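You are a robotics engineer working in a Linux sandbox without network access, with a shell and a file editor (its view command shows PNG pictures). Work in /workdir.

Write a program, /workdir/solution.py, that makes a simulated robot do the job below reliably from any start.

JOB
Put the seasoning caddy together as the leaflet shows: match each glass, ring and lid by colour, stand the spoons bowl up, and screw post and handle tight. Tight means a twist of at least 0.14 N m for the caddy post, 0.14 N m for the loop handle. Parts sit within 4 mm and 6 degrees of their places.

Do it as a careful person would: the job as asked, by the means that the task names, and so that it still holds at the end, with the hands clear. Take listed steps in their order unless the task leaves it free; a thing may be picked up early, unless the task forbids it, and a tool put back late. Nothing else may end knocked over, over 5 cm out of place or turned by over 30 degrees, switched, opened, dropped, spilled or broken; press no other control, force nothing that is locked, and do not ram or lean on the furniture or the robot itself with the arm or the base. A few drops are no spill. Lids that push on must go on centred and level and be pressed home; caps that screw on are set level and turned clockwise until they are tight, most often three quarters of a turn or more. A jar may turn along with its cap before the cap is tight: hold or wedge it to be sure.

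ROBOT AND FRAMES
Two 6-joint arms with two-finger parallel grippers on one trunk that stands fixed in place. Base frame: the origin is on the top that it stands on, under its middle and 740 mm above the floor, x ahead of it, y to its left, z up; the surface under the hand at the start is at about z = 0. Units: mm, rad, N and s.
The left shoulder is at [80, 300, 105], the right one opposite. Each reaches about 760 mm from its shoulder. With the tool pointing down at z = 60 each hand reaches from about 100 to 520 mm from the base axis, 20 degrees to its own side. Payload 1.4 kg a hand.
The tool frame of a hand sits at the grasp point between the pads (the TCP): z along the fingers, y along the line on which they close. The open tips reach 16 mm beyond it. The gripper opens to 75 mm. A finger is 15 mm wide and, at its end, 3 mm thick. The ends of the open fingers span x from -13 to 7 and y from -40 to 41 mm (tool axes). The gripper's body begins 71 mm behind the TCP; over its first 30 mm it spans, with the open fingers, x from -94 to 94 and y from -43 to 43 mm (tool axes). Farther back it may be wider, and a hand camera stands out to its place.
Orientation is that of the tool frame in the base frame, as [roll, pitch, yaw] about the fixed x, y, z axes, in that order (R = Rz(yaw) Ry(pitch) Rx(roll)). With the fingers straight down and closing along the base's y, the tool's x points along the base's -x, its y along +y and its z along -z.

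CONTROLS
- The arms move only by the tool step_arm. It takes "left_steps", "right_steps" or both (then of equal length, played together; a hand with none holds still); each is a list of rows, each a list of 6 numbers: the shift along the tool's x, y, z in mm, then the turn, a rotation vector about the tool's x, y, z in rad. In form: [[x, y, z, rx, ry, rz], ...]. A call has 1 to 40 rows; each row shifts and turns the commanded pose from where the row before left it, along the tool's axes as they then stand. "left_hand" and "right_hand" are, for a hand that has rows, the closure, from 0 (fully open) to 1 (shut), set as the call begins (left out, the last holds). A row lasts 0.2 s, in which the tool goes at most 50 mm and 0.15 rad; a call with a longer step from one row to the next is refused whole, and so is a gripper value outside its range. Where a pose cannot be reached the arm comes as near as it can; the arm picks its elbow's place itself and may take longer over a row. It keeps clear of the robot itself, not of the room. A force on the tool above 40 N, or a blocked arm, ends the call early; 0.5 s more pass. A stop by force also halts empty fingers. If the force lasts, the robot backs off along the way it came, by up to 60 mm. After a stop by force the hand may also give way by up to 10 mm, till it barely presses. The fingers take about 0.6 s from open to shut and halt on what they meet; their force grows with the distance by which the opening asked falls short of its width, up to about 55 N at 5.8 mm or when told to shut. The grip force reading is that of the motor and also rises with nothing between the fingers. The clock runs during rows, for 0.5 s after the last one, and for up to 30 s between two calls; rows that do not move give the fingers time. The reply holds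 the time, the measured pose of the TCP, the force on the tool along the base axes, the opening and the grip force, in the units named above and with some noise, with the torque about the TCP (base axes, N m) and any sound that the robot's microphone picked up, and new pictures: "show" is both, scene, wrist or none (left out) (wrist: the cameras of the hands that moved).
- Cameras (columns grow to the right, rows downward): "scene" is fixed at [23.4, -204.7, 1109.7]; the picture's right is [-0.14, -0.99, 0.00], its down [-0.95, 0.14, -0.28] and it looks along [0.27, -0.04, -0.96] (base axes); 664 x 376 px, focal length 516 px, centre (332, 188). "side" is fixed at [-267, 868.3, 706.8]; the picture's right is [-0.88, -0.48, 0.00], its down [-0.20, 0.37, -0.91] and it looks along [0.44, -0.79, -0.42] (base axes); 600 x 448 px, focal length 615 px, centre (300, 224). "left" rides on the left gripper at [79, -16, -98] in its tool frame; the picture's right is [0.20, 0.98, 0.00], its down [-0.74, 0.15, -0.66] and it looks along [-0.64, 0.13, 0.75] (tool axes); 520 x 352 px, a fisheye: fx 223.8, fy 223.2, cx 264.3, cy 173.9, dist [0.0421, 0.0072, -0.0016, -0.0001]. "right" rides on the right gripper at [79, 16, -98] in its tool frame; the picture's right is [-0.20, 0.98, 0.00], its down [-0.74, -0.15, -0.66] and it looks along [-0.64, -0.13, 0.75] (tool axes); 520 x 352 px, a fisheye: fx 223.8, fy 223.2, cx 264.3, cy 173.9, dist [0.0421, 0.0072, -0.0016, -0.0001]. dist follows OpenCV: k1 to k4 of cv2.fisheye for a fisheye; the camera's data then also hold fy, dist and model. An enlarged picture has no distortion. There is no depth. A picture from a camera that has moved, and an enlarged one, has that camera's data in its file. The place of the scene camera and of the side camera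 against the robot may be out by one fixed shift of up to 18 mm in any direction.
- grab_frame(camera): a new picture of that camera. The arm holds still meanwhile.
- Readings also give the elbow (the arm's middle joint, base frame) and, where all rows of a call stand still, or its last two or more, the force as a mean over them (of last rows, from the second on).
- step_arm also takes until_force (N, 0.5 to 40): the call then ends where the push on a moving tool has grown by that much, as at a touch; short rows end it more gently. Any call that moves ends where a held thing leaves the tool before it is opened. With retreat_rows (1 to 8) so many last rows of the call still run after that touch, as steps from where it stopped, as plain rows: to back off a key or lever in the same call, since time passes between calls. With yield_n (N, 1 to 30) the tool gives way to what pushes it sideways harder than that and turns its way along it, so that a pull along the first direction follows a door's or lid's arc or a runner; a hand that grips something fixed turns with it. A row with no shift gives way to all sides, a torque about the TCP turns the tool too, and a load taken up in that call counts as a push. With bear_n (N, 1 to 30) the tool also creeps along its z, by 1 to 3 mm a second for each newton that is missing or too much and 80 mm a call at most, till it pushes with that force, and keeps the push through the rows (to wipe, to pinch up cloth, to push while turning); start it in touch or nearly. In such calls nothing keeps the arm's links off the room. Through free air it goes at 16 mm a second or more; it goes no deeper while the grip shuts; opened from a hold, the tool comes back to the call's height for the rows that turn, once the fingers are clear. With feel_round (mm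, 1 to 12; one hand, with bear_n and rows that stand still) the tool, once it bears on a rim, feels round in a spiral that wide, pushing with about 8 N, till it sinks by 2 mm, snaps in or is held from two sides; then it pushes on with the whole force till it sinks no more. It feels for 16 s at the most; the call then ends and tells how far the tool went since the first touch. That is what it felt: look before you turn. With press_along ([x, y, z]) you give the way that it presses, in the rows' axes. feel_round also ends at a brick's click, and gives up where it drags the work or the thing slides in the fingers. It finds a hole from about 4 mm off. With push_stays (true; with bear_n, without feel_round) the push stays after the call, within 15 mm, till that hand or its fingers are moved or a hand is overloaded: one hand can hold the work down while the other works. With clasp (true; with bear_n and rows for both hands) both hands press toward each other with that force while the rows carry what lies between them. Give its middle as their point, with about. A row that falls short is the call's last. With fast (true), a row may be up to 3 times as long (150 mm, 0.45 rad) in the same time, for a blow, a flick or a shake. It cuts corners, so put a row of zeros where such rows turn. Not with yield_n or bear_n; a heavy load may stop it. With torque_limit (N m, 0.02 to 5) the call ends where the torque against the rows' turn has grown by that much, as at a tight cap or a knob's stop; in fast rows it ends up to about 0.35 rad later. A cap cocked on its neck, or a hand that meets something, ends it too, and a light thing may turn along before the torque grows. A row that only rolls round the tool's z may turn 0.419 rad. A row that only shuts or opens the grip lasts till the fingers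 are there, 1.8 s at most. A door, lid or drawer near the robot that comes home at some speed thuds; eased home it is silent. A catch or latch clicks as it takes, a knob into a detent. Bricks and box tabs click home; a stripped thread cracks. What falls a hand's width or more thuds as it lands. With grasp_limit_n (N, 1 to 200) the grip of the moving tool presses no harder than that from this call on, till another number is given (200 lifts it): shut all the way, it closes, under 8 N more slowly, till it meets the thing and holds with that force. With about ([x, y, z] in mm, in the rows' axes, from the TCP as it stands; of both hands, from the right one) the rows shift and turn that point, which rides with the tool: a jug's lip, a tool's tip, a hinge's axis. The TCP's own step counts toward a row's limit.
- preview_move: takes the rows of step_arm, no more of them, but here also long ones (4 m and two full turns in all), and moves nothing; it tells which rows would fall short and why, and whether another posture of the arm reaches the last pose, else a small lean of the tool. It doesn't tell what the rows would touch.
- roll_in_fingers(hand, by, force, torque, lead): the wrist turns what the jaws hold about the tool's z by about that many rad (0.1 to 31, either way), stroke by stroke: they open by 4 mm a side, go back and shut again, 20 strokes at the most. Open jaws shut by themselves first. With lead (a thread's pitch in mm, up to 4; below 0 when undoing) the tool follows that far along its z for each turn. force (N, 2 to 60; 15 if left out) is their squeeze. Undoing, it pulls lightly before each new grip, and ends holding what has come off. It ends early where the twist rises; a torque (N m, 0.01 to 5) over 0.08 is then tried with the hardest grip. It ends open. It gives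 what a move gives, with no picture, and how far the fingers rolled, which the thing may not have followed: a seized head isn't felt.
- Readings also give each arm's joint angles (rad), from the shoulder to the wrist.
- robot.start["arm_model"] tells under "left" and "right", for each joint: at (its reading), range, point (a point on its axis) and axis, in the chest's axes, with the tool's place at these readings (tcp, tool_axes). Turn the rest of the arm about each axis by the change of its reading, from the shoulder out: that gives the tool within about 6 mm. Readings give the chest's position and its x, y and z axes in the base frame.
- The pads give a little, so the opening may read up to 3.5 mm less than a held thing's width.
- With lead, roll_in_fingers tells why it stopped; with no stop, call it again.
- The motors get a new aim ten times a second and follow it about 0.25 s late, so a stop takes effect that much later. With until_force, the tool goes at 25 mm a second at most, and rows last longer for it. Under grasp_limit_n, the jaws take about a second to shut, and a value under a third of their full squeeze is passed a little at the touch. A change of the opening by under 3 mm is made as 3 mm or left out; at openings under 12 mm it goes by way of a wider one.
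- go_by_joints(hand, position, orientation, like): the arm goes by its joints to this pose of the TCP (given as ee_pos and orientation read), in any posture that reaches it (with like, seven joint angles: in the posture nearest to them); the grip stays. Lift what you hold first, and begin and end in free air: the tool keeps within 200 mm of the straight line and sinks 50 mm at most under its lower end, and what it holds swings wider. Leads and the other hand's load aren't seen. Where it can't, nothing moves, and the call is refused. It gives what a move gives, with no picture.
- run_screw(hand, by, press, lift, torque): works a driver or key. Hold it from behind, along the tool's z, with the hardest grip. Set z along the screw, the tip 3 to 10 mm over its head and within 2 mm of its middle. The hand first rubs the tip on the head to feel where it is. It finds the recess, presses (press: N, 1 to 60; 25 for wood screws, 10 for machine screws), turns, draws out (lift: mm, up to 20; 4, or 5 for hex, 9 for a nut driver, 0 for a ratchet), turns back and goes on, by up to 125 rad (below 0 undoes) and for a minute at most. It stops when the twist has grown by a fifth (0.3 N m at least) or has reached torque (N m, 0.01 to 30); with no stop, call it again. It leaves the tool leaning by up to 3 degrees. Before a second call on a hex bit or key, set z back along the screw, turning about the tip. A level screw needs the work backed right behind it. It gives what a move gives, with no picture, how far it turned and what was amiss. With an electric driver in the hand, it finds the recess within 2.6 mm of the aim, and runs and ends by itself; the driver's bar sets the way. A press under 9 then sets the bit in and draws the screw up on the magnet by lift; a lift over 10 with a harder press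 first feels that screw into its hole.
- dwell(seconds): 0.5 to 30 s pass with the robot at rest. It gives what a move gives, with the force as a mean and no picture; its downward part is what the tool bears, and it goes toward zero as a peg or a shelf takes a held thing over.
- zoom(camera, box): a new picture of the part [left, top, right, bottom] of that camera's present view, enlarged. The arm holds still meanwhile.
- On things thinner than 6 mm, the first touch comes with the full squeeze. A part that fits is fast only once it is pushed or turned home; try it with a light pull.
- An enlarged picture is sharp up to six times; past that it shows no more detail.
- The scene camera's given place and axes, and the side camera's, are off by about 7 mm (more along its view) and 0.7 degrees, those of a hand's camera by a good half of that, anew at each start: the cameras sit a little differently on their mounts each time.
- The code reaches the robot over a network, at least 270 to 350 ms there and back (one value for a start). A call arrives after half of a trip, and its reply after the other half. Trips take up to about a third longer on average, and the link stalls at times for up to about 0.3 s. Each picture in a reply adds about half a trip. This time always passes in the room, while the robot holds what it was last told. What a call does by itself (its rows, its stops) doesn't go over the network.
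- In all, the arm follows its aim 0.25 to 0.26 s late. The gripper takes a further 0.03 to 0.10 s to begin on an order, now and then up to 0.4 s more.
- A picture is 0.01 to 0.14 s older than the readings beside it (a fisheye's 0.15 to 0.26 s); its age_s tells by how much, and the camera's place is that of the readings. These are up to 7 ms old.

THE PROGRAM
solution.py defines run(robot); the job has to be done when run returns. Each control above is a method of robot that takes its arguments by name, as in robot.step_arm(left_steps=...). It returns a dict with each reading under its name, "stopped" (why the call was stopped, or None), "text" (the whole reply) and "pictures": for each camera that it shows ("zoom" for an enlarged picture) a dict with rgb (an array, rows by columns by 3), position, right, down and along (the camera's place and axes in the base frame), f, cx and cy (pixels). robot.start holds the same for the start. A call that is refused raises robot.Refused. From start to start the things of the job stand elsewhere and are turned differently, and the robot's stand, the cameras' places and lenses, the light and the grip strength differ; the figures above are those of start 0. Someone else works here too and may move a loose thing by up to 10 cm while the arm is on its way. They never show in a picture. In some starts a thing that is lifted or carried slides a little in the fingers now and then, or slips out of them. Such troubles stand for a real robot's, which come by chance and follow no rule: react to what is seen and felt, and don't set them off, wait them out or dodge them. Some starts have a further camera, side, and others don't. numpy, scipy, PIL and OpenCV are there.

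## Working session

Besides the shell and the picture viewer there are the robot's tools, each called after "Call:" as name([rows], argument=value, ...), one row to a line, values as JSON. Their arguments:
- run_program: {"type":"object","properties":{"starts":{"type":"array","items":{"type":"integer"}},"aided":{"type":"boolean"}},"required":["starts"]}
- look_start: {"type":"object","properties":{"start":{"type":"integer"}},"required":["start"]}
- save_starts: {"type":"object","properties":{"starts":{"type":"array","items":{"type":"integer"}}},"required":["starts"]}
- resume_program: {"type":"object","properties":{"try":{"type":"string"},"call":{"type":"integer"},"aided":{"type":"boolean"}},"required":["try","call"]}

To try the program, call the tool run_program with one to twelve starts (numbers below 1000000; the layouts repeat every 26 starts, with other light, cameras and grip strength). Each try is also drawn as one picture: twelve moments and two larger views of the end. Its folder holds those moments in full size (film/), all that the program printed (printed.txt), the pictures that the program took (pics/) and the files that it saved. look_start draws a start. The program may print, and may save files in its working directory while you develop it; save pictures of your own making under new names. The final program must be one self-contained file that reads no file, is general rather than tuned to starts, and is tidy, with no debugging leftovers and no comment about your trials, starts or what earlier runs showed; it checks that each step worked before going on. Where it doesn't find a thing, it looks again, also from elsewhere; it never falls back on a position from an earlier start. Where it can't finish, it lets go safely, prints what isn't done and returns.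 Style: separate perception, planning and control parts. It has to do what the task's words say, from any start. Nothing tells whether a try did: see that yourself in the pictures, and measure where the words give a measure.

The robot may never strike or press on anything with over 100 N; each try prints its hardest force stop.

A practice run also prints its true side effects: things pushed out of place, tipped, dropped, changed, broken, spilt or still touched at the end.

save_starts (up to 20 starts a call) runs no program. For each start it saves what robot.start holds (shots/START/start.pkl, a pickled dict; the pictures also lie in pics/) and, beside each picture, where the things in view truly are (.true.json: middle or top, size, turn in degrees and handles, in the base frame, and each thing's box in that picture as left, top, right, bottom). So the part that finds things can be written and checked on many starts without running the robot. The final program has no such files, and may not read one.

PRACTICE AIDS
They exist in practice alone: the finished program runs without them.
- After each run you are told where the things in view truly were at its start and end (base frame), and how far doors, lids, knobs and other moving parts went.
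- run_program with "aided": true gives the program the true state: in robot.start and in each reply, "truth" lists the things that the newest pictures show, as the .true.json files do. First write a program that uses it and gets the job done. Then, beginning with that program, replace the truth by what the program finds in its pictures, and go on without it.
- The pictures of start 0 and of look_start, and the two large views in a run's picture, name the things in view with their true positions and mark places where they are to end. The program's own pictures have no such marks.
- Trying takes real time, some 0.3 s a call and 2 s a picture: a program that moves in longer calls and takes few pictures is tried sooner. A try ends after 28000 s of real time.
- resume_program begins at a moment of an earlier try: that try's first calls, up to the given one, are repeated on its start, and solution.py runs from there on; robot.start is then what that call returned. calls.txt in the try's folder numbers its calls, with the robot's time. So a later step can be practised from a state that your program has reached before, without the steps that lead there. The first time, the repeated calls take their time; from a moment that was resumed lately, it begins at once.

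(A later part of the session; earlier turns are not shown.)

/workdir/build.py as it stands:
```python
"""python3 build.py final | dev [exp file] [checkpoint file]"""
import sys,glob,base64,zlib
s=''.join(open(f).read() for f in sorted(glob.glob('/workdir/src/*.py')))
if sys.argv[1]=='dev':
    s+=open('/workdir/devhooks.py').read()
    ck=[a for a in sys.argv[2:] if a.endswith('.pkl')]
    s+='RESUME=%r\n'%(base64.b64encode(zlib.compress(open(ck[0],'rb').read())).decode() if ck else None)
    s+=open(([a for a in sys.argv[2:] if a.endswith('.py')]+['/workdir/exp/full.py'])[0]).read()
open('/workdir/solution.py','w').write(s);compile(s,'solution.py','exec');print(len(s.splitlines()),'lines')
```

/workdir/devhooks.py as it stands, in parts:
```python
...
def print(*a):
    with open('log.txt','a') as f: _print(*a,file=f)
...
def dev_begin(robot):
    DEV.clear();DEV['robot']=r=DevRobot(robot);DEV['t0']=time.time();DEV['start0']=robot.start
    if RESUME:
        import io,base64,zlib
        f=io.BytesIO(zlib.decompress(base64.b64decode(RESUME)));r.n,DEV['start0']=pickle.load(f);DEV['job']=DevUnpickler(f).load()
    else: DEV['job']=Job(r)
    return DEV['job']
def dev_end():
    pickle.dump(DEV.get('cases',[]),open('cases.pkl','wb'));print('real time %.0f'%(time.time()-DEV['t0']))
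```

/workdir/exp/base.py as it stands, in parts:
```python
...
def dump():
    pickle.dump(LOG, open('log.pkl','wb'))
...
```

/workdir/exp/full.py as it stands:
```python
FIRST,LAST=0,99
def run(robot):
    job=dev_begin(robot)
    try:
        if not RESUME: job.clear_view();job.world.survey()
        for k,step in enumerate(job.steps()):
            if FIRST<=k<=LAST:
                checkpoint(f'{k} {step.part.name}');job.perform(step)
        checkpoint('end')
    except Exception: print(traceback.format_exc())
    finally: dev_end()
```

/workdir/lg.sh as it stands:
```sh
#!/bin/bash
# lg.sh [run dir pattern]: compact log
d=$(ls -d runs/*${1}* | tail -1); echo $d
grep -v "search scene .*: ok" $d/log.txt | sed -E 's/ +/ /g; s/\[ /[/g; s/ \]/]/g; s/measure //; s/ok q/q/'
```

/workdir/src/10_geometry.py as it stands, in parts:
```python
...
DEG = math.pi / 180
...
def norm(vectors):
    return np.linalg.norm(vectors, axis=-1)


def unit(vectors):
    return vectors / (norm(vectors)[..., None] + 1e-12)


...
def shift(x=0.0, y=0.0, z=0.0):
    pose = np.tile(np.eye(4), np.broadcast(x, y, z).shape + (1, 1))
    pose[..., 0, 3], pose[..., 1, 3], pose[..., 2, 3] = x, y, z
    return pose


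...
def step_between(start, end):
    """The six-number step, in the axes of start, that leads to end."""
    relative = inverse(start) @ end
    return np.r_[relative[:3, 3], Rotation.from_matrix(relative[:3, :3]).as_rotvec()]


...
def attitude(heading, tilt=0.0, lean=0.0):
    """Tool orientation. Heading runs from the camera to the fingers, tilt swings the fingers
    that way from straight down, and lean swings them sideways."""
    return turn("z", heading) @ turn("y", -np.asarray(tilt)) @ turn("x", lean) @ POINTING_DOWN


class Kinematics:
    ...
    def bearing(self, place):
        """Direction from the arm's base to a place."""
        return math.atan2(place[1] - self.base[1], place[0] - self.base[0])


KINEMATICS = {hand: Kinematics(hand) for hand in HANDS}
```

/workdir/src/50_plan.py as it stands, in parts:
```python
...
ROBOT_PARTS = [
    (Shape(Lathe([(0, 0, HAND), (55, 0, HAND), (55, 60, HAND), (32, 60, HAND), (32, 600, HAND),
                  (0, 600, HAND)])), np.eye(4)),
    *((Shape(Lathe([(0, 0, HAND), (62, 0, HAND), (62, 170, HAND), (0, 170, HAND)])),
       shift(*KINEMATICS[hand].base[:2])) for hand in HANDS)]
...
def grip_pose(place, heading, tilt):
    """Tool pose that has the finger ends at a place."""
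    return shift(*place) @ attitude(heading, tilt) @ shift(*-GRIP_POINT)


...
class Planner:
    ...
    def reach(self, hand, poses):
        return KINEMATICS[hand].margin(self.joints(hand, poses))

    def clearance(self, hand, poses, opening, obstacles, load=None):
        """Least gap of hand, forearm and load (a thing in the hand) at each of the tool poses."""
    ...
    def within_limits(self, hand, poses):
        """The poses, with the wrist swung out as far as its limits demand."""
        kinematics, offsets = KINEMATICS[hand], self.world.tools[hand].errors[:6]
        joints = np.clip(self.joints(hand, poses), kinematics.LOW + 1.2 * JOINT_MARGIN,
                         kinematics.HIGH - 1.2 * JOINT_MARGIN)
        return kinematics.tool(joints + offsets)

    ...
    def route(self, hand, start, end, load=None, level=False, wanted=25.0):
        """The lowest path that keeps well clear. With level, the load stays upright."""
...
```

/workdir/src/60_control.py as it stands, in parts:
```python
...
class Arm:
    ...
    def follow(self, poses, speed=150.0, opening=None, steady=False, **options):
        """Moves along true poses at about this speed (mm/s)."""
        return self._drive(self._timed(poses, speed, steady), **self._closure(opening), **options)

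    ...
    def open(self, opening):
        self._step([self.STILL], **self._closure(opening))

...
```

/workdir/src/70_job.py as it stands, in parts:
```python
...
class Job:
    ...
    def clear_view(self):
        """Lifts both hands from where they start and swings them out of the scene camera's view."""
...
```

Call:
run_program(starts=[0,1,2,3], aided=true)

```text
start 0: the program ran to its end; ended at 294 s after 114 calls; force stops 0; side effects: none; picture: runs/017_start0/film.png
truly, at the start (base frame, mm): caddy foot middle [305.0, -187.0, 40.0], turned -81.0 degrees; chilli flakes glass middle [455.0, -298.0, 38.0], turned -88.0 degrees; red lid middle [505.0, -460.0, 15.0], turned -60.0 degrees; seasoning spoon middle [267.0, -598.0, 63.0], turned -95.0 degrees; sugar glass middle [331.0, -341.0, 38.0], turned -76.0 degrees; white lid middle [386.0, -477.0, 15.0], turned -60.0 degrees; seasoning spoon middle [324.0, -624.0, 63.0], turned -111.0 degrees; fish sauce glass middle [144.0, -87.0, 38.0], turned -96.0 degrees; yellow lid middle [114.0, 22.0, 15.0], turned -107.0 degrees; seasoning spoon middle [381.0, -644.0, 63.0], turned -111.0 degrees; vinegar glass middle [228.0, -355.0, 38.0], turned -103.0 degrees; green lid middle [296.0, -481.0, 15.0], turned -80.0 degrees; seasoning spoon middle [437.0, -665.0, 63.0], turned -110.0 degrees; ring frame middle [405.0, 66.0, 26.0], turned -92.0 degrees; caddy post middle [419.0, 220.0, 44.0], turned -85.0 degrees; loop handle middle [513.0, 229.0, 51.0], turned -85.0 degrees
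truly, at the end (base frame, mm): caddy foot middle [300.0, -186.0, 40.0], turned -82.0 degrees; chilli flakes glass middle [455.0, -298.0, 38.0], turned -88.0 degrees; red lid middle [505.0, -460.0, 15.0], turned -60.0 degrees; seasoning spoon middle [267.0, -598.0, 63.0], turned -95.0 degrees; sugar glass middle [331.0, -341.0, 38.0], turned -76.0 degrees; white lid middle [386.0, -477.0, 15.0], turned -60.0 degrees; seasoning spoon middle [324.0, -624.0, 63.0], turned -111.0 degrees; fish sauce glass middle [193.0, -70.0, 38.0], turned -98.0 degrees; yellow lid middle [114.0, 22.0, 15.0], turned -107.0 degrees; seasoning spoon middle [381.0, -644.0, 63.0], turned -111.0 degrees; vinegar glass middle [228.0, -355.0, 38.0], turned -103.0 degrees; green lid middle [296.0, -481.0, 15.0], turned -80.0 degrees; seasoning spoon middle [437.0, -665.0, 63.0], turned -110.0 degrees; ring frame middle [300.0, -186.0, 42.0], turned -103.0 degrees; caddy post middle [300.0, -186.0, 100.0], turned -151.0 degrees; loop handle middle [510.0, 229.0, 51.0], turned -85.0 degrees

start 1: the program ran to its end; ended at 99 s after 41 calls; force stops 0; side effects: none; picture: runs/017_start1/film.png
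truly, at the start (base frame, mm): caddy foot middle [256.0, -143.0, 40.0], turned -59.0 degrees; chilli flakes glass middle [396.0, -353.0, 38.0], turned -106.0 degrees; red lid middle [412.0, -450.0, 15.0], turned -78.0 degrees; seasoning spoon middle [283.0, -539.0, 63.0], turned -89.0 degrees; sugar glass middle [293.0, -324.0, 38.0], turned -79.0 degrees; white lid middle [286.0, -423.0, 15.0], turned -79.0 degrees; seasoning spoon middle [343.0, -538.0, 63.0], turned -89.0 degrees; fish sauce glass middle [121.0, 46.0, 38.0], turned -123.0 degrees; yellow lid middle [141.0, 183.0, 15.0], turned -93.0 degrees; seasoning spoon middle [403.0, -537.0, 63.0], turned -89.0 degrees; vinegar glass middle [185.0, -329.0, 38.0], turned -129.0 degrees; green lid middle [82.0, -435.0, 15.0], turned -122.0 degrees; seasoning spoon middle [463.0, -537.0, 63.0], turned -89.0 degrees; ring frame middle [351.0, 100.0, 26.0], turned -89.0 degrees; caddy post middle [305.0, 272.0, 44.0], turned -74.0 degrees; loop handle middle [397.0, 298.0, 51.0], turned -74.0 degrees
truly, at the end (base frame, mm): caddy foot middle [256.0, -143.0, 40.0], turned -59.0 degrees; chilli flakes glass middle [396.0, -353.0, 38.0], turned -106.0 degrees; red lid middle [412.0, -450.0, 15.0], turned -78.0 degrees; seasoning spoon middle [283.0, -539.0, 63.0], turned -89.0 degrees; sugar glass middle [293.0, -324.0, 38.0], turned -79.0 degrees; white lid middle [286.0, -423.0, 15.0], turned -79.0 degrees; seasoning spoon middle [343.0, -538.0, 63.0], turned -89.0 degrees; fish sauce glass middle [121.0, 46.0, 38.0], turned -123.0 degrees; yellow lid middle [141.0, 183.0, 15.0], turned -93.0 degrees; seasoning spoon middle [403.0, -537.0, 63.0], turned -89.0 degrees; vinegar glass middle [185.0, -329.0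, 38.0], turned -129.0 degrees; green lid middle [82.0, -435.0, 15.0], turned -122.0 degrees; seasoning spoon middle [463.0, -537.0, 63.0], turned -89.0 degrees; ring frame middle [256.0, -144.0, 42.0], turned -90.0 degrees; caddy post middle [350.0, 96.0, 32.0], turned -113.0 degrees; loop handle middle [395.0, 298.0, 51.0], turned -74.0 degrees

start 2: the program ran to its end; ended at 528 s after 217 calls; force stops 0; side effects: none; picture: runs/017_start2/film.png
truly, at the start (base frame, mm): caddy foot middle [345.0, 16.0, 40.0], turned -105.0 degrees; chilli flakes glass middle [475.0, -143.0, 38.0], turned -95.0 degrees; red lid middle [461.0, -223.0, 15.0], turned -84.0 degrees; seasoning spoon middle [311.0, -325.0, 63.0], turned -87.0 degrees; sugar glass middle [356.0, -158.0, 38.0], turned -91.0 degrees; white lid middle [337.0, -235.0, 15.0], turned -85.0 degrees; seasoning spoon middle [371.0, -322.0, 63.0], turned -87.0 degrees; fish sauce glass middle [174.0, 260.0, 38.0], turned -69.0 degrees; yellow lid middle [150.0, 360.0, 15.0], turned -103.0 degrees; seasoning spoon middle [431.0, -319.0, 63.0], turned -87.0 degrees; vinegar glass middle [147.0, -105.0, 38.0], turned -124.0 degrees; green lid middle [226.0, -273.0, 15.0], turned -58.0 degrees; seasoning spoon middle [491.0, -316.0, 63.0], turned -87.0 degrees; ring frame middle [364.0, 227.0, 26.0], turned -91.0 degrees; caddy post middle [271.0, 461.0, 44.0], turned -50.0 degrees; loop handle middle [344.0, 522.0, 51.0], turned -50.0 degrees
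truly, at the end (base frame, mm): caddy foot middle [345.0, 17.0, 40.0], turned -107.0 degrees; chilli flakes glass middle [380.0, 50.0, 54.0], turned -67.0 degrees; red lid middle [461.0, -223.0, 15.0], turned -84.0 degrees; seasoning spoon middle [311.0, -325.0, 63.0], turned -87.0 degrees; sugar glass middle [378.0, -16.0, 54.0], turned -135.0 degrees; white lid middle [337.0, -235.0, 15.0], turned -85.0 degrees; seasoning spoon middle [371.0, -322.0, 63.0], turned -87.0 degrees; fish sauce glass middle [312.0, -15.0, 54.0], turned -120.0 degrees; yellow lid middle [150.0, 360.0, 15.0], turned -103.0 degrees; seasoning spoon middle [431.0, -319.0, 63.0], turned -87.0 degrees; vinegar glass middle [314.0, 49.0, 54.0], turned -111.0 degrees; green lid middle [226.0, -273.0, 15.0], turned -58.0 degrees; seasoning spoon middle [491.0, -316.0, 63.0], turned -87.0 degrees; ring frame middle [345.0, 17.0, 42.0], turned -91.0 degrees; caddy post middle [345.0, 17.0, 100.0], turned -144.0 degrees; loop handle middle [343.0, 521.0, 51.0], turned -50.0 degrees

start 3: the program ran to its end; ended at 360 s after 155 calls; force stops 0; side effects: caddy sugar is still touched; picture: runs/017_start3/film.png
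truly, at the start (base frame, mm): caddy foot middle [385.0, 2.0, 40.0], turned -104.0 degrees; chilli flakes glass middle [439.0, -155.0, 38.0], turned -110.0 degrees; red lid middle [454.0, -249.0, 15.0], turned -111.0 degrees; seasoning spoon middle [308.0, -436.0, 63.0], turned -76.0 degrees; sugar glass middle [345.0, -175.0, 38.0], turned -104.0 degrees; white lid middle [353.0, -262.0, 15.0], turned -71.0 degrees; seasoning spoon middle [367.0, -421.0, 63.0], turned -76.0 degrees; fish sauce glass middle [134.0, 101.0, 38.0], turned -73.0 degrees; yellow lid middle [214.0, 248.0, 15.0], turned -82.0 degrees; seasoning spoon middle [425.0, -407.0, 63.0], turned -76.0 degrees; vinegar glass middle [247.0, -156.0, 38.0], turned -106.0 degrees; green lid middle [183.0, -258.0, 15.0], turned -92.0 degrees; seasoning spoon middle [483.0, -392.0, 63.0], turned -76.0 degrees; ring frame middle [400.0, 219.0, 26.0], turned -84.0 degrees; caddy post middle [375.0, 396.0, 44.0], turned -63.0 degrees; loop handle middle [459.0, 439.0, 51.0], turned -63.0 degrees
truly, at the end (base frame, mm): caddy foot middle [384.0, 2.0, 40.0], turned -105.0 degrees; chilli flakes glass middle [439.0, -155.0, 38.0], turned -110.0 degrees; red lid middle [454.0, -249.0, 15.0], turned -111.0 degrees; seasoning spoon middle [308.0, -436.0, 63.0], turned -76.0 degrees; sugar glass middle [341.0, -177.0, 74.0], turned -104.0 degrees; white lid middle [353.0, -262.0, 15.0], turned -71.0 degrees; seasoning spoon middle [367.0, -421.0, 63.0], turned -76.0 degrees; fish sauce glass middle [358.0, -35.0, 54.0], turned -125.0 degrees; yellow lid middle [214.0, 248.0, 15.0], turned -82.0 degrees; seasoning spoon middle [425.0, -407.0, 63.0], turned -76.0 degrees; vinegar glass middle [247.0, -156.0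, 38.0], turned -106.0 degrees; green lid middle [183.0, -258.0, 15.0], turned -92.0 degrees; seasoning spoon middle [483.0, -392.0, 63.0], turned -76.0 degrees; ring frame middle [385.0, 1.0, 42.0], turned -81.0 degrees; caddy post middle [384.0, 2.0, 100.0], turned -138.0 degrees; loop handle middle [458.0, 439.0, 51.0], turned -63.0 degrees
```

```bash
cd /workdir; for s in 0 1; do ./lg.sh 017_start$s | cut -c1-190 | grep -v "ring frame: q\| foot: q\|regrip\|^width" | tail -42; done
```

```text
stroke turned 180 False torque 0.05 force [1.6 -1.8 1.2]
 [82] right post: q 0.82 d [-0. -0.1 -0.1] [0. -0.1 -0.] m0 slant 0.3 T[301 -184 102] y41 t0 err[2. -0.6 -0.7]
offset [0.12 -0.04 1.31] slant 0.3 force [0.9 0.2 0.2]
stroke turned 179 False torque 0.03 force [3.7 -0.7 3.7]
 [87] right post: q 0.87 d [-0.1 -0.3 -0.1] [-0.1 0.1 -0.] m0 slant 0.4 T[300 -184 101] y-139 t0 err[2.4 -0.4 -0.2]
offset [0.05 -0.11 0.77] slant 0.4 force [0.8 -0.8 0.5]
stroke turned 180 False torque 0.01 force [2.8 -1.2 3.7]
 [92] right post: q 0.87 d [-0. -0.1 -0.1] [-0. 0. -0.] m0 slant 0.4 T[300 -184 101] y41 t0 err[2.2 -0.3 -0.8]
offset [0.03 -0.12 0.15] slant 0.4 force [0.3 0.3 0.7]
stroke turned 178 False torque 0.1 force [1.5 -1.5 4.5]
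 [97] right post: q 0.87 d [0. -0.1 -0.2] [-0. -0. -0.] m0 slant 0.4 T[300 -184 100] y-139 t0 err[2.2 -0.8 -0.5]
offset [0.03 -0.15 -0.5] slant 0.4 force [0.1 0. -0.3]
 [100] TEXT stopped in row 3 (right hand): the torque grew by the amount asked; the commanded pose is now the measured one
stroke turned 12 True torque -0.04 force [-0.2 0.9 1.5]
 [102] right post: q 0.87 d [-0.2 0.4 -0.1] [-0.1 -0.5 0.] m1 slant 0.3 T[300 -186 100] y-150 t0 err[5.7 -0.3 -0.4]
offset [0.03 -0.07 -0.46] slant 0.3 force [0.8 0.9 0.5]
 [105] TEXT stopped in row 5 (right hand): the torque grew by the amount asked; the commanded pose is now the measured one
stroke turned 11 True torque -0.02 force [0.4 0.4 0.8]
 [107] right post: q 0.88 d [0. 0.2 -0.] [0.1 -0.2 0.] m0 slant 0.2 T[300 -186 100] y-151 t0 err[5.8 -0.6 -0.4]
offset [0.04 0. -0.44] slant 0.2 force [0.7 0.3 1.4]
== checkpoint 2 yellow glass at call 109, clock 283.5, real 479
plan yellow glass [('right', 58, 54, 20, 67, 14, np.float64(3.6)), ('left', 58, 54, 45, -77, -18, np.float64(7.1))]
 [111] right yellow glass: q 0.71 d [-0.6 0.9 4.3] [0.9 0.2 -0.1] m19 slant 0.1 T[144 -87 38] y-96 t0 err[5.4 1.6 0.1]
 [114] right yellow glass: NO q 0.03 0.07 d [-6.6 8.1 1.9] [0.5 -0. 0.1] m4 slant 0.1 T[193 -70 38] y-98 t0 err[-43.6 -15.4 0.1]
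Traceback (most recent call last):
 File "solution.py", line 1930, in run
 checkpoint(f'{k} {step.part.name}');job.perform(step)
 ~~~~~~~~~~~^^^^^^
 File "solution.py", line 1822, in perform
 self.take(step, transfer)
 ~~~~~~~~~^^^^^^^^^^^^^^^^
 File "solution.py", line 1695, in take
 self.approach(arm, part, grip, transfer.pick_heading, transfer.tilt)
 ~~~~~~~~~~~~~^^^^^^^^^^^^^^^^^^^^^^^^^^^^^^^^^^^^^^^^^^^^^^^^^^^^^^^
 File "solution.py", line 1681, in approach
 self.sight(arm, part)
 ~~~~~~~~~~^^^^^^^^^^^
 File "solution.py", line 1669, in sight
 raise Trouble(f"the {part.name} is not where it was")
<run_path>.Trouble: the yellow glass is not where it was

real time 492
offset [-0.41 -0.52 69.68] slant 0.2 force [-1.5 0.1 -1.3]
 [26] TEXT stopped in row 16 (right hand): the force on the tool changed by as much as was asked; the commanded pose now lies on the row's line, as far along as the tool got
pressed to -0.2 force [-0.6 -0.4 -0.4]
offset [0.75 0.1 -0.34] slant 0.5 force [-0.6 -0.4 -0.4]
offset [2.63 1.41 -0.45] slant 0.0 force [-0.7 -0.4 -1.4]
== checkpoint 1 post at call 30, clock 67.5, real 115
plan post [('left', 32, 22, 25, -6, -64, np.float64(3.5)), ('right', 32, 22, 50, 65, 36, np.float64(6.3))]
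 [33] left stand: q 0.92 d [-27. -2.6 -7.9] [0.1 2.6 1.6] m3 slant 0.0 
 [33] left post: q 0.82 d [-1.9 -0.5 0.1] [0.2 0.2 -0.] m1 slant 0.1 T[305 272 44] y-74 t0 err[15.3 1.7 -0.]
 [35] left stand: q 0.97 d [0.3 0.1 -0.9] [0.1 0.2 0.] m1 slant 0.0 
 [35] left post: q 0.82 d [0.3 -0.2 0.1] [0. 0.1 0.2] m0 slant 0.2 T[305 272 44] y-74 t0 err[15.8 1.1 0.]
grip error [0.57 0.56 0.52 0. -0. -0.]
 [40] left post: q 0.88 d [-0.3 -0.1 -0.2] [-0. 0.1 -0.] m0 slant 1.1 T[302 272 82] y-74 t1 err[15.4 2.2 0.1]
 [41] TEXT heard: thud
 [41] TEXT stopped in row 11 (left hand): the held thing left the tool; the commanded pose is now the measured one
 [41] SOUND heard thud
Traceback (most recent call last):
 File "solution.py", line 1930, in run
 checkpoint(f'{k} {step.part.name}');job.perform(step)
 ~~~~~~~~~~~^^^^^^
 File "solution.py", line 1823, in perform
 self.insert(arm, step.seat, transfer.place_heading)
 ~~~~~~~~~~~^^^^^^^^^^^^^^^^^^^^^^^^^^^^^^^^^^^^^^^^
 File "solution.py", line 1730, in insert
 self.line_up(arm, seat, heading)
 ~~~~~~~~~~~~^^^^^^^^^^^^^^^^^^^^
 File "solution.py", line 1722, in line_up
 self.travel(arm, self.holding(arm, seat, heading, seat.depth + 24))
 ~~~~~~~~~~~^^^^^^^^^^^^^^^^^^^^^^^^^^^^^^^^^^^^^^^^^^^^^^^^^^^^^^^^
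 File "solution.py", line 1648, in travel
 arm.follow(self.planner.route(arm.hand, arm.pose, pose, arm.load, level),
 ~~~~~~~~~~^^^^^^^^^^^^^^^^^^^^^^^^^^^^^^^^^^^^^^^^^^^^^^^^^^^^^^^^^^^^^^^
 File "solution.py", line 1529, in follow
 return self._drive(self._timed(poses, speed, steady), **self._closure(opening), **options)
 ~~~~~~~~~~~^^^^^^^^^^^^^^^^^^^^^^^^^^^^^^^^^^^^^^^^^^^^^^^^^^^^^^^^^^^^^^^^^^^^^^^^
 File "solution.py", line 1502, in _drive
 raise Trouble(f"the {self.hand} arm was stopped: {stopped}")
<run_path>.Trouble: the left arm was stopped: stopped in row 11 (left hand): the held thing left the tool; the commanded pose is now the measured one

real time 153
```

```bash
cd /workdir && ./lg.sh 017_start2 | cut -c1-170 | grep -v "ring frame: q\| foot: q\|regrip\|^width" | sed -n '/checkpoint 2/,$p' | grep -v "^ File\|~~~\|\^^^" | tail -90; ./lg.sh 017_start3 | cut -c1-170 | grep -v "ring frame: q\| foot: q\|regrip" | sed -n '/checkpoint 3/,$p' | grep -v "^ File\|~~~\|\^^^"
```

```text
== checkpoint 2 yellow glass at call 118, clock 276.1, real 477
plan yellow glass [('right', 58, 54, 50, 118, 67, np.float64(6.7)), ('left', 58, 54, 15, -67, -101, np.float64(12.5))]
 [122] right yellow glass: q 0.84 d [-12.8 -7.1 7.3] [-0.5 2. -0.1] m2 slant 0.0 T[174 260 38] y-69 t0 err[8.9 2. 0.]
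 [125] right yellow glass: q 0.74 d [-1.7 1. 0.5] [0. 0. -0.5] m2 slant 0.0 T[174 260 38] y-69 t0 err[8.8 1.6 0.]
grip error [0.07 1.8 -0.04 -0. -0.01 -0.01]
 [129] right yellow glass: q 0.80 d [-1.6 3. 0.9] [0. 0.3 0.1] m8 slant 2.7 T[172 252 66] y-69 t3 err[7.7 1.2 -0.4]
 [131] right yellow glass: q 0.78 d [0.4 0.6 0.] [0.4 0.2 -0.1] m0 slant 3.5 T[304 -28 93] y-119 t4 err[4.8 -4.4 -1.]
offset [-9.52 -15.34 38.6] slant 3.5 force [-0.7 -1.3 -3.9]
 [134] right yellow glass: q 0.79 d [0.1 -0. -0.1] [-0.1 -0.1 -0.] m0 slant 1.5 T[308 -17 87] y-120 t2 err[3.7 -5.4 -1.]
offset [-5.03 -4.1 32.6] slant 1.5 force [0.7 -0.3 -2.]
 [137] right yellow glass: q 0.78 d [0. -0. -0.1] [-0.2 -0.1 -0.] m0 slant 0.2 T[314 -14 95] y-120 t1 err[4.7 -4.8 -0.9]
offset [1.07 -0.87 40.63] slant 0.2 force [0.6 0. -1.7]
 [138] TEXT stopped in row 6 (right hand): the force on the tool changed by as much as was asked; the commanded pose now lies on the row's line, as far along as the tool 
pressed to 23.9 force [-1. 0.6 -3.3]
 [140] TEXT stopped in row 6 (right hand): the force on the tool changed by as much as was asked; the commanded pose now lies on the row's line, as far along as the tool 
pressed to 0.2 force [0.1 0.9 0.8]
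 [141] right yellow glass: q 0.79 d [0. 0.1 0.] [0.6 0.4 0.] m1 slant 0.2 T[312 -15 54] y-120 t0 err[4.3 -6.2 -1.2]
offset [-0.37 -2.6 -0.61] slant 0.2 force [0.1 0.9 0.8]
 [145] right yellow glass: q 0.78 d [-0.6 0.9 -1.] [0.6 0.4 -0.8] m1 slant 0.8 T[312 -15 54] y-120 t0 err[4.7 -5. -1.3]
offset [-0.09 -0.93 -0.59] slant 0.8 force [0.2 -0.2 -1.5]
== checkpoint 3 white glass at call 145, clock 347.2, real 606
plan white glass [('right', 58, 54, 20, 25, -19, np.float64(5.4))]
 [147] right white glass: q 0.71 d [-0.8 -5. 0.1] [-0.1 -0.2 -0.2] m6 slant 0.0 T[356 -158 38] y-91 t0 err[0.8 -6.9 0.]
 [150] right white glass: q 0.70 d [-0.7 0.8 -1.7] [0.1 -0. -0.1] m5 slant 0.1 T[356 -158 38] y-91 t0 err[0.9 -6.1 -0.]
grip error [-1.29 -0.57 0.85 -0. -0.01 0.]
 [155] right white glass: q 0.67 d [1. 1.9 -1.5] [0.9 0.2 0.3] m7 slant 2.2 T[352 -161 72] y-91 t2 err[0.8 -5.6 -2.5]
 [157] right white glass: q 0.83 d [0.2 -0. -0.5] [-0.1 0.2 0.] m0 slant 0.5 T[379 -20 112] y-135 t1 err[3.7 -3. -1.3]
offset [0.64 -3.51 57.53] slant 0.5 force [-0.8 -1.4 -3.5]
 [160] right white glass: q 0.77 d [-0. 0.1 -0.2] [0.1 0.2 0.] m0 slant 0.1 T[378 -16 94] y-135 t0 err[3.7 -3. -0.9]
offset [0.06 0.92 39.91] slant 0.1 force [0.7 1.5 -0.7]
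 [161] TEXT stopped in row 11 (right hand): the force on the tool changed by as much as was asked; the commanded pose now lies on the row's line, as far along as the tool
pressed to -0.3 force [-0.4 -0.9 -1.1]
 [162] right white glass: q 0.74 d [-0.9 0.3 0.] [-0.3 0.7 0.] m0 slant 0.4 T[378 -16 54] y-135 t0 err[3.3 -3.7 -1.2]
offset [-0.2 0.41 -0.36] slant 0.4 force [-0.4 -0.9 -1.1]
 [165] right white glass: q 0.78 d [-0. 0.8 0.1] [0.2 0.6 0.4] m0 slant 0.7 T[378 -16 54] y-135 t0 err[3.4 -3.8 -0.6]
offset [-0.41 0.45 0.2] slant 0.7 force [-0.9 0. -0.6]
== checkpoint 4 green glass at call 165, clock 387.3, real 673
plan green glass [('left', 58, 54, 20, -78, -64, np.float64(3.7)), ('right', 58, 54, 20, 36, 103, np.float64(5.3))]
 [168] left green glass: q 0.85 d [1.8 1.6 2.1] [-0.3 0.1 0.1] m6 slant 0.0 T[147 -105 38] y-124 t0 err[1.8 -0.7 0.1]
 [171] left green glass: q 0.79 d [0.4 0.3 0.4] [-0.2 0.1 0.] m2 slant 0.1 T[147 -105 38] y-124 t0 err[2. -0.4 0.1]
grip error [0.37 -0.47 1.21 0. -0.01 -0.]
 [176] left green glass: q 0.80 d [0. -0.6 -0.1] [-0. -0.1 0.] m0 slant 1.9 T[144 -99 70] y-124 t2 err[2.6 -0.4 -0.1]
 [178] left green glass: q 0.81 d [0.1 -0.1 -0.1] [0. -0. 0.] m0 slant 1.2 T[307 54 109] y-111 t1 err[5.1 -2.2 -1.2]
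offset [-5.97 5.33 54.45] slant 1.2 force [-0.9 0.4 -3.]
 [181] left green glass: q 0.80 d [-0.3 0.4 0.1] [0.4 0.2 -0.] m0 slant 0.4 T[312 54 94] y-111 t1 err[4.8 -3.3 -1.3]
offset [-1.35 3.92 39.4] slant 0.4 force [0.7 -0.7 -2.7]
 [184] left green glass: q 0.79 d [-0.2 0.2 -0.] [0.3 0.1 -0.] m0 slant 0.1 T[311 50 94] y-111 t1 err[5.5 -2.4 -0.9]
offset [-1.64 0.7 39.83] slant 0.1 force [-0.2 0.2 -1.8]
 [186] left green glass: q 0.80 d [-0.2 0.3 0.1] [0.2 0.1 -0.] m0 slant 0.3 T[313 50 93] y-111 t1 err[5.3 -3. -1.]
offset [-0.1 0.21 38.74] slant 0.3 force [0. 0.2 -3.4]
 [187] TEXT stopped in row 10 (left hand): the force on the tool changed by as much as was asked; the commanded pose now lies on the row's line, as far along as the tool 
pressed to -0.5 force [-0.4 0.5 0.4]
 [188] left green glass: q 0.73 d [-0.6 0.9 0.4] [0.4 0.1 -0.] m1 slant 0.7 T[314 49 54] y-111 t0 err[5.1 -2.4 -0.9]
offset [1.16 -0.7 -0.17] slant 0.7 force [-0.4 0.5 0.4]
 [191] left green glass: q 0.68 d [-0.8 1.6 1.3] [0.2 0.2 -0.4] m3 slant 0.4 T[314 49 54] y-111 t0 err[4.8 -2.1 -0.3]
offset [0.62 -0.32 0.43] slant 0.4 force [0.1 -0.1 -1.3]
== checkpoint 5 red glass at call 191, clock 452.4, real 785
plan red glass [('right', 58, 54, 20, 20, 47, np.float64(6.4)), ('left', 58, 54, 55, -7, -108, np.float64(13.3))]
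 [194] right red glass: q 0.83 d [-0.1 -0.5 -1.3] [-0.4 0.2 -0.] m3 slant 0.0 T[475 -143 38] y-95 t0 err[-0.2 -7.2 -0.]
 [197] right red glass: q 0.87 d [-0.3 1.2 -2.4] [-0.1 0.2 0.] m8 slant 0.0 T[475 -143 38] y-95 t0 err[0.2 -6.5 -0.1]
grip error [1.33 -1.56 0.1 0. -0.01 0.]
 [202] right red glass: q 0.85 d [2. 0.8 -1.9] [0.1 -0.3 -0.] m4 slant 0.8 T[472 -145 77] y-94 t1 err[1.4 -6.2 -1.5]
 [204] right red glass: q 0.89 d [-0.2 0. -0.3] [0. 0.2 0.] m0 slant 2.2 T[377 48 97] y-67 t3 err[5.6 -5.8 0.2]
offset [-3.08 -4.56 43.95] slant 2.2 force [0.1 0.3 -1.2]
 [207] right red glass: q 0.88 d [1.3 1.7 0.1] [0.7 -1.5 0.1] m3 slant 1.9 T[380 51 98] y-67 t2 err[4.8 -6. -0.]
offset [1.16 0.29 44.77] slant 1.9 force [1.2 0.8 -1.3]
 [208] TEXT stopped in row 13 (right hand): the force on the tool changed by as much as was asked; the commanded pose now lies on the row's line, as far along as the tool
pressed to 0.8 force [-0.3 0.2 -0.6]
 [209] right red glass: q 0.45 0.44 d [-0.1 -0.1 0.1] [0.1 -0.3 -0.] m0 slant 0.7 T[379 50 54] y-67 t1 err[5.5 -4.9 -0.2]
offset [0.29 -0.45 0.54] slant 0.7 force [-0.3 0.2 -0.6]
 [212] right red glass: q 0.76 d [-0.2 -1.1 -0.4] [0.2 -0. -0.5] m1 slant 0.9 T[380 50 54] y-67 t0 err[4.9 -4.7 -0.2]
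offset [0.72 -0.07 0.53] slant 0.9 force [-1.3 -2.4 -0.4]
== checkpoint 6 yellow lid at call 212, clock 506.6, real 871
plan yellow lid [('left', 22, 19, 15, -51, -51, np.float64(12.5))]
 [216] left yellow lid: q 1.00 d [-0.4 1.9 -1.2] [0.2 0.1 0.] m4 slant 0.0 T[150 360 15] y-103 t0 err[9.1 -3.1 -0.5]
 [217] TEXT left hand out of reach, approached as far as the arm can: row 5 (row 5: the arm would meet the robot's body; short by 4.0 mm and 0.0 rad)
Traceback (most recent call last):
<run_path>.Trouble: the left arm was stopped: out of reach

real time 893
== checkpoint 3 white glass at call 146, clock 343.6, real 603
plan white glass [('right', 58, 54, 20, 24, -3, np.float64(5.8))]
 [148] right white glass: q 0.68 d [-2.6 -3.1 -1.] [-0.2 -0.2 -0.1] m5 slant 0.0 T[345 -175 38] y-104 t0 err[1.5 0.8 -0.]
 [150] right white glass: q 0.68 d [-0.9 0.3 -2.2] [-0.2 -0.3 -0.1] m10 slant 0.1 T[345 -175 38] y-104 t0 err[2.1 2.2 -0.]
grip error [-1.06 0.26 1.03 -0. -0.01 -0.]
width 55.5 34.2
 [155] right white glass: q 0.66 d [0.6 0.3 -2.3] [-0. -0.4 -0.1] m3 slant 1.5 T[341 -177 74] y-104 t2 err[2.5 2.9 -0.5]
Traceback (most recent call last):
<run_path>.Trouble: no clear way for the right arm

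real time 626
```

View /workdir/runs/017_start2/film.png

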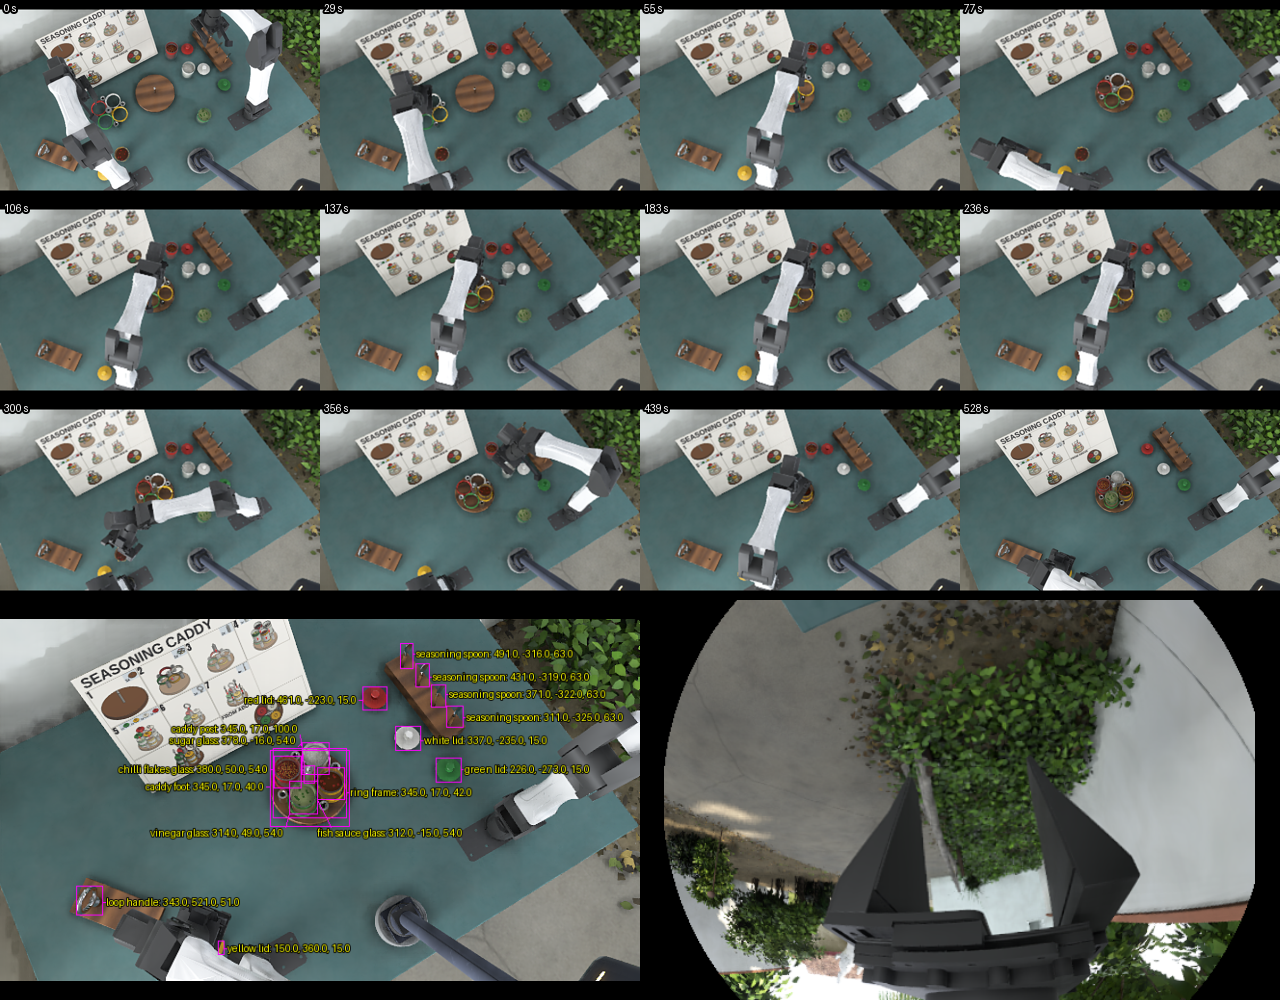

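```bash
cd /workdir && awk '$1>=119 && $1<=187' runs/017_start2/trace.txt | grep step_arm | sed -E 's/ +/ /g; s/real [0-9.]+ cpu [0-9.]+//; s/step_arm clock//; s/\[ /[/g' | cut -c1-190
```

```text
119  284.6 dt 8.5  left rows 37 {} pos [55.7 590.4 225.8] lag [-3.1 -2.33 0.32] F [0.5, 0.0, -0.7] M [0.01, -0.02, -0.02] open 43.9
120  293.6 dt 9.0  right rows 40 {'right_hand': 0.0} pos [174.6 98.1 164.7] lag [-0.18 -4.29 4.98] F [-0.6, -1.0, -1.7] M [0.06, -0.02, 0.0] open 74.9
121  295.6 dt 2.0  right rows 6 {'right_hand': 0.0} pos [207.5 213.2 166.9] lag [0.39 -2.53 7.18] F [-1.2, -1.6, -0.9] M [0.04, -0.01, 0.0] open 74.9
123  300.0 dt 4.4  right rows 14 {} pos [182.8 246.5 105.3] lag [2.18 -2.14 2.53] F [-0.9, -3.3, -0.5] M [0.0, -0.03, 0.01] open 74.9
124  302.6 dt 2.6  right rows 9 {} pos [179.8 250.3 106.5] lag [-0.82 1.66 3.73] F [-0.1, 0.2, 0.2] M [-0.01, -0.01, 0.0] open 74.9
126  305.7 dt 3.1  right rows 7 {'until_force': 14} pos [177.5 248.8 75.4] lag [-1.56 -0.96 1.36] F [0.1, 0.4, 0.4] M [-0.01, -0.01, 0.01] open 74.9
127  307.4 dt 1.7  right rows 1 {'grasp_limit_n': 35, 'right_hand': 1.0} pos [178.6 248.9 73.5] lag [-0.46 -0.86 -0.54] F [-0.9, -1.6, -0.2] M [0.01, -0.03, -0.03] open 55.4
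128  309.2 dt 1.8  right rows 5 {} pos [177.2 241.5 102.5] lag [-1.18 -6.78 -15.9 ] F [-0.9, -0.8, -3.8] M [-0.02, 0.0, 0.03] open 55.4
130  317.5 dt 8.3  right rows 33 {} pos [300.8 -38. 120. ] lag [-5.9 -8.84 -16.7 ] F [-0.7, -1.3, -3.9] M [0.01, 0.0, 0.01] open 55.4
132  321.8 dt 4.3  right rows 11 {} pos [307. -30.4 114.2] lag [-0.65 -4.1 -7.13] F [-0.6, 0.2, -2.1] M [0.03, -0.07, 0.01] open 55.4
133  324.6 dt 2.8  right rows 9 {} pos [303.9 -27.4 114.4] lag [-3.75 -1.1 -6.93] F [0.7, -0.3, -2.0] M [-0.05, 0.03, 0.0] open 55.4
135  328.8 dt 4.2  right rows 11 {} pos [304.6 -29.3 117.3] lag [-2.83 -3.37 -4.21] F [-0.7, 0.5, -2.3] M [-0.01, 0.01, -0.01] open 55.4
136  331.4 dt 2.6  right rows 9 {} pos [309.9 -24.7 122.1] lag [2.47 1.23 0.59] F [0.6, 0.0, -1.7] M [-0.02, 0.03, 0.01] open 55.4
138  334.5 dt 3.1  right rows 13 {'until_force': 5} pos [305.3 -28.3 104.3] lag [-3.61 -3.54 42.58] F [-1.0, 0.6, -3.3] M [0.01, -0.03, 0.01] open 55.4
139  339.2 dt 4.7  right rows 19 {} pos [305.7 -28.5 95.4] lag [-3.05 -3.61 0.38] F [-0.5, -0.1, -1.5] M [-0.01, 0.0, -0.04] open 55.4
140  341.5 dt 2.3  right rows 8 {'until_force': 7} pos [307.8 -26.9 80.1] lag [-1.12 -2.16 22.43] F [0.1, 0.9, 0.8] M [0.05, 0.0, -0.03] open 55.4
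142  343.8 dt 2.3  right rows 1 {} pos [308.2 -27.4 80.1] lag [0.57 -0.07 0.76] F [0.9, 1.0, -0.9] M [0.06, 0.02, -0.04] open 55.4
143  345.3 dt 1.5  right rows 1 {'right_hand': 0.16000000000000003} pos [308.2 -27.2 80. ] lag [0.57 0.13 0.66] F [0.7, 0.7, -0.5] M [0.04, 0.0, -0.01] open 63.4
144  347.2 dt 1.9  right rows 5 {} pos [304.7 -28.9 118.4] lag [-3.47 -1.68 -4.86] F [0.2, -0.2, -1.5] M [0.01, 0.0, 0.01] open 63.4
146  351.6 dt 4.4  right rows 10 {'right_hand': 0.0} pos [329. -169.9 182. ] lag [-4.97 -2.62 0.05] F [-2.0, -0.3, -2.2] M [0.03, 0.0, -0.01] open 74.9
148  356.1 dt 4.5  right rows 15 {} pos [348. -166.7 101. ] lag [-3.19 -4.02 0.02] F [-0.2, 0.5, -1.0] M [-0.04, 0.03, 0.01] open 74.9
149  358.7 dt 2.6  right rows 9 {} pos [350.2 -162.6 102.1] lag [-0.99 0.08 1.12] F [-0.5, 0.0, -0.5] M [-0.04, -0.01, -0.01] open 74.9
151  361.8 dt 3.1  right rows 7 {'until_force': 14} pos [350.9 -161.6 73.9] lag [0.6 0.25 3.6 ] F [-0.6, 0.3, 1.3] M [-0.01, 0.01, -0.01] open 74.9
152  362.9 dt 1.1  right rows 1 {} pos [351.9 -161.7 71.4] lag [1.6 0.15 3.24] F [0.2, 1.0, 1.0] M [0.04, 0.01, -0.02] open 74.9
153  364.5 dt 1.6  right rows 1 {'grasp_limit_n': 35, 'right_hand': 1.0} pos [351.9 -161.1 69.1] lag [1.6 0.75 0.94] F [-1.1, 0.3, -0.1] M [0.03, 0.0, 0.01] open 55.1
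154  366.5 dt 2.0  right rows 6 {} pos [348.9 -163.8 103.2] lag [-2.69 -2.55 -11.06] F [-0.3, 0.2, -3.4] M [-0.02, 0.01, 0.01] open 55.1
156  371.6 dt 5.1  right rows 17 {} pos [375.7 -17.9 145.7] lag [-0.24 -1.74 -3.91] F [-0.8, -1.4, -3.5] M [-0.03, -0.01, -0.01] open 55.1
158  375.9 dt 4.3  right rows 12 {} pos [375.6 -14.9 122.5] lag [-0.06 -0.74 -6.72] F [-2.0, -1.9, -2.2] M [0.06, 0.0, -0.02] open 55.1
159  378.5 dt 2.6  right rows 9 {} pos [375.4 -14. 128.8] lag [-0.26 0.16 -0.42] F [0.7, 1.5, -0.7] M [-0.01, 0.02, 0.01] open 55.1
161  382.8 dt 4.3  right rows 13 {'until_force': 5} pos [375.4 -14.9 88. ] lag [-1.08 -1.18 17.59] F [-0.4, -0.9, -1.1] M [-0.01, -0.03, -0.01] open 55.1
163  385.4 dt 2.6  right rows 1 {'right_hand': 0.16000000000000003} pos [375.5 -15. 88. ] lag [-0.79 -1.11 0.46] F [-1.0, 0.0, 0.2] M [0.01, 0.02, -0.02] open 63.0
164  387.3 dt 1.9  right rows 5 {} pos [374.8 -16.3 130.8] lag [-0.33 -0.94 0.81] F [-0.9, 0.0, -0.6] M [0.01, -0.02, 0.04] open 63.0
166  395.8 dt 8.5  right rows 32 {} pos [63.4 -602.2 226.5] lag [-0.91 -3.6 -3.96] F [-0.5, -0.7, -0.3] M [-0.03, 0.0, -0.02] open 63.0
167  404.4 dt 8.6  left rows 38 {'left_hand': 0.0} pos [147. -76.5 172.5] lag [-1.24 -0.7 -4.05] F [0.0, 0.0, -0.4] M [0.01, -0.04, -0.03] open 74.9
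169  408.7 dt 4.3  left rows 14 {} pos [153.4 -93.2 90.4] lag [-0.95 -0.46 -5.67] F [0.6, -0.5, 0.5] M [0.02, -0.01, 0.03] open 74.9
170  411.3 dt 2.6  left rows 9 {} pos [153.8 -93.2 96.7] lag [-0.55 -0.46 0.63] F [-0.3, -0.2, 0.1] M [0.01, 0.01, 0.0] open 74.9
172  414.4 dt 3.1  left rows 7 {'until_force': 14} pos [154.4 -93.2 73.6] lag [-0.34 -0.96 6.56] F [0.0, 0.8, 0.2] M [0.03, 0.0, -0.02] open 74.9
173  415.5 dt 1.1  left rows 1 {} pos [154.3 -92.4 67.2] lag [-0.44 -0.16 5.31] F [-0.3, -0.3, 0.1] M [-0.01, -0.01, -0.01] open 74.9
174  417.3 dt 1.8  left rows 1 {'grasp_limit_n': 35, 'left_hand': 1.0} pos [154.7 -92.4 65.5] lag [-0.04 -0.16 3.61] F [-0.9, -0.1, 0.3] M [-0.02, 0.07, 0.03] open 54.7
175  419.4 dt 2.1  left rows 6 {} pos [152.6 -87.5 98.1] lag [-2.14 5.05 -12.39] F [-0.4, 0.4, -3.3] M [-0.01, -0.03, -0.03] open 54.7
177  425.0 dt 5.6  left rows 19 {} pos [309.9 63.2 134.8] lag [-5.9 2.75 -6.09] F [-0.9, 0.4, -3.0] M [-0.01, 0.0, 0.04] open 54.7
179  429.7 dt 4.7  left rows 12 {} pos [312.7 62.7 115.3] lag [-3. 2.52 -5.96] F [0.4, 0.2, -2.6] M [0.03, -0.04, 0.0] open 54.7
180  432.3 dt 2.6  left rows 9 {} pos [314. 62.5 120. ] lag [-1.7 2.32 -1.26] F [0.7, -0.7, -2.7] M [0.0, 0.01, 0.02] open 54.7
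182  436.4 dt 4.1  left rows 10 {} pos [316.6 58.9 124. ] lag [1.16 -0.41 2.69] F [-0.1, 0.4, -2.4] M [0.07, 0.03, -0.02] open 54.7
183  439.1 dt 2.7  left rows 9 {} pos [313.8 59.4 120.3] lag [-1.64 0.09 -1.01] F [-0.2, 0.2, -1.8] M [0.02, 0.02, -0.03] open 54.7
185  443.2 dt 4.1  left rows 10 {} pos [315.2 58. 118.9] lag [-0.2 -1.16 -2.34] F [0.0, 0.2, -3.4] M [0.0, -0.03, -0.03] open 54.7
187  447.8 dt 4.6  left rows 12 {'until_force': 5} pos [316. 58.6 79.7] lag [1.2 -0.3 17.42] F [-0.4, 0.5, 0.4] M [-0.02, 0.02, 0.02] open 54.7
```

```bash
cd /workdir
cat > exp/probe.py <<'EOF'
def run(robot):
    job=dev_begin(robot);out=[]
    try:
        job.clear_view();P=job.planner;rng=np.random.default_rng(1);hand='left';arm=job.arms[hand];K=KINEMATICS[hand]
        arm.follow(P.route(hand,arm.pose,shift(280,250,230)@attitude(0,15*DEG)))
        while len(out)<700:
            if rng.random()<.7:
                r=rng.uniform(80,190);b=rng.uniform(-100,100)*DEG;pl=K.base+[r*math.cos(b),r*math.sin(b),0]
            else: pl=np.array([rng.uniform(50,190),rng.uniform(-120,120),0])
            pl[2]=rng.choice([22,40,58,90,130]);h=K.bearing(pl)+rng.uniform(-115,115)*DEG;t=rng.uniform(-30,45)*DEG
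            pose=grip_pose(pl,h,t)
            if P.reach(hand,pose)<1*DEG: continue
            g=float(P.clearance(hand,pose[None],40,ROBOT_PARTS)[0])
            if g<-15: continue
            far=pl[:2]-K.base[:2];mid=shift(*(unit(far)*(120 if norm(far)<200 else 0)),40)@pose
            if norm(far)>=200: mid=shift(90,0,40)@pose
            mid=P.within_limits(hand,mid)
            r=robot.preview_move(left_steps=[step_between(arm.command,mid).tolist(),step_between(mid,pose).tolist()])
            out.append((pose,pl,h,t,g,r['text']))
        pickle.dump(out,open('probe.pkl','wb'))
    except Exception: print(traceback.format_exc());pickle.dump(out,open('probe.pkl','wb'))
    finally: dev_end()
EOF
python3 build.py dev exp/probe.py
```

```text
1944 lines
```

Call:
run_program(starts=[2])

```text
start 2: the program ran to its end; ended at 258 s after 705 calls; force stops 0; side effects: none; picture: runs/018_start2/film.png
truly, at the start (base frame, mm): caddy foot middle [345.0, 16.0, 40.0], turned -105.0 degrees; chilli flakes glass middle [475.0, -143.0, 38.0], turned -95.0 degrees; red lid middle [461.0, -223.0, 15.0], turned -84.0 degrees; seasoning spoon middle [311.0, -325.0, 63.0], turned -87.0 degrees; sugar glass middle [356.0, -158.0, 38.0], turned -91.0 degrees; white lid middle [337.0, -235.0, 15.0], turned -85.0 degrees; seasoning spoon middle [371.0, -322.0, 63.0], turned -87.0 degrees; fish sauce glass middle [174.0, 260.0, 38.0], turned -69.0 degrees; yellow lid middle [150.0, 360.0, 15.0], turned -103.0 degrees; seasoning spoon middle [431.0, -319.0, 63.0], turned -87.0 degrees; vinegar glass middle [147.0, -105.0, 38.0], turned -124.0 degrees; green lid middle [226.0, -273.0, 15.0], turned -58.0 degrees; seasoning spoon middle [491.0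, -316.0, 63.0], turned -87.0 degrees; ring frame middle [364.0, 227.0, 26.0], turned -91.0 degrees; caddy post middle [271.0, 461.0, 44.0], turned -50.0 degrees; loop handle middle [344.0, 522.0, 51.0], turned -50.0 degrees
truly, at the end (base frame, mm): caddy foot middle [345.0, 16.0, 40.0], turned -105.0 degrees; chilli flakes glass middle [475.0, -143.0, 38.0], turned -95.0 degrees; red lid middle [461.0, -223.0, 15.0], turned -84.0 degrees; seasoning spoon middle [311.0, -325.0, 63.0], turned -87.0 degrees; sugar glass middle [356.0, -158.0, 38.0], turned -91.0 degrees; white lid middle [337.0, -235.0, 15.0], turned -85.0 degrees; seasoning spoon middle [371.0, -322.0, 63.0], turned -87.0 degrees; fish sauce glass middle [174.0, 260.0, 38.0], turned -69.0 degrees; yellow lid middle [150.0, 360.0, 15.0], turned -103.0 degrees; seasoning spoon middle [431.0, -319.0, 63.0], turned -87.0 degrees; vinegar glass middle [147.0, -105.0, 38.0], turned -124.0 degrees; green lid middle [226.0, -273.0, 15.0], turned -58.0 degrees; seasoning spoon middle [491.0, -316.0, 63.0], turned -87.0 degrees; ring frame middle [364.0, 227.0, 26.0], turned -91.0 degrees; caddy post middle [271.0, 461.0, 44.0], turned -50.0 degrees; loop handle middle [344.0, 522.0, 51.0], turned -50.0 degrees
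```

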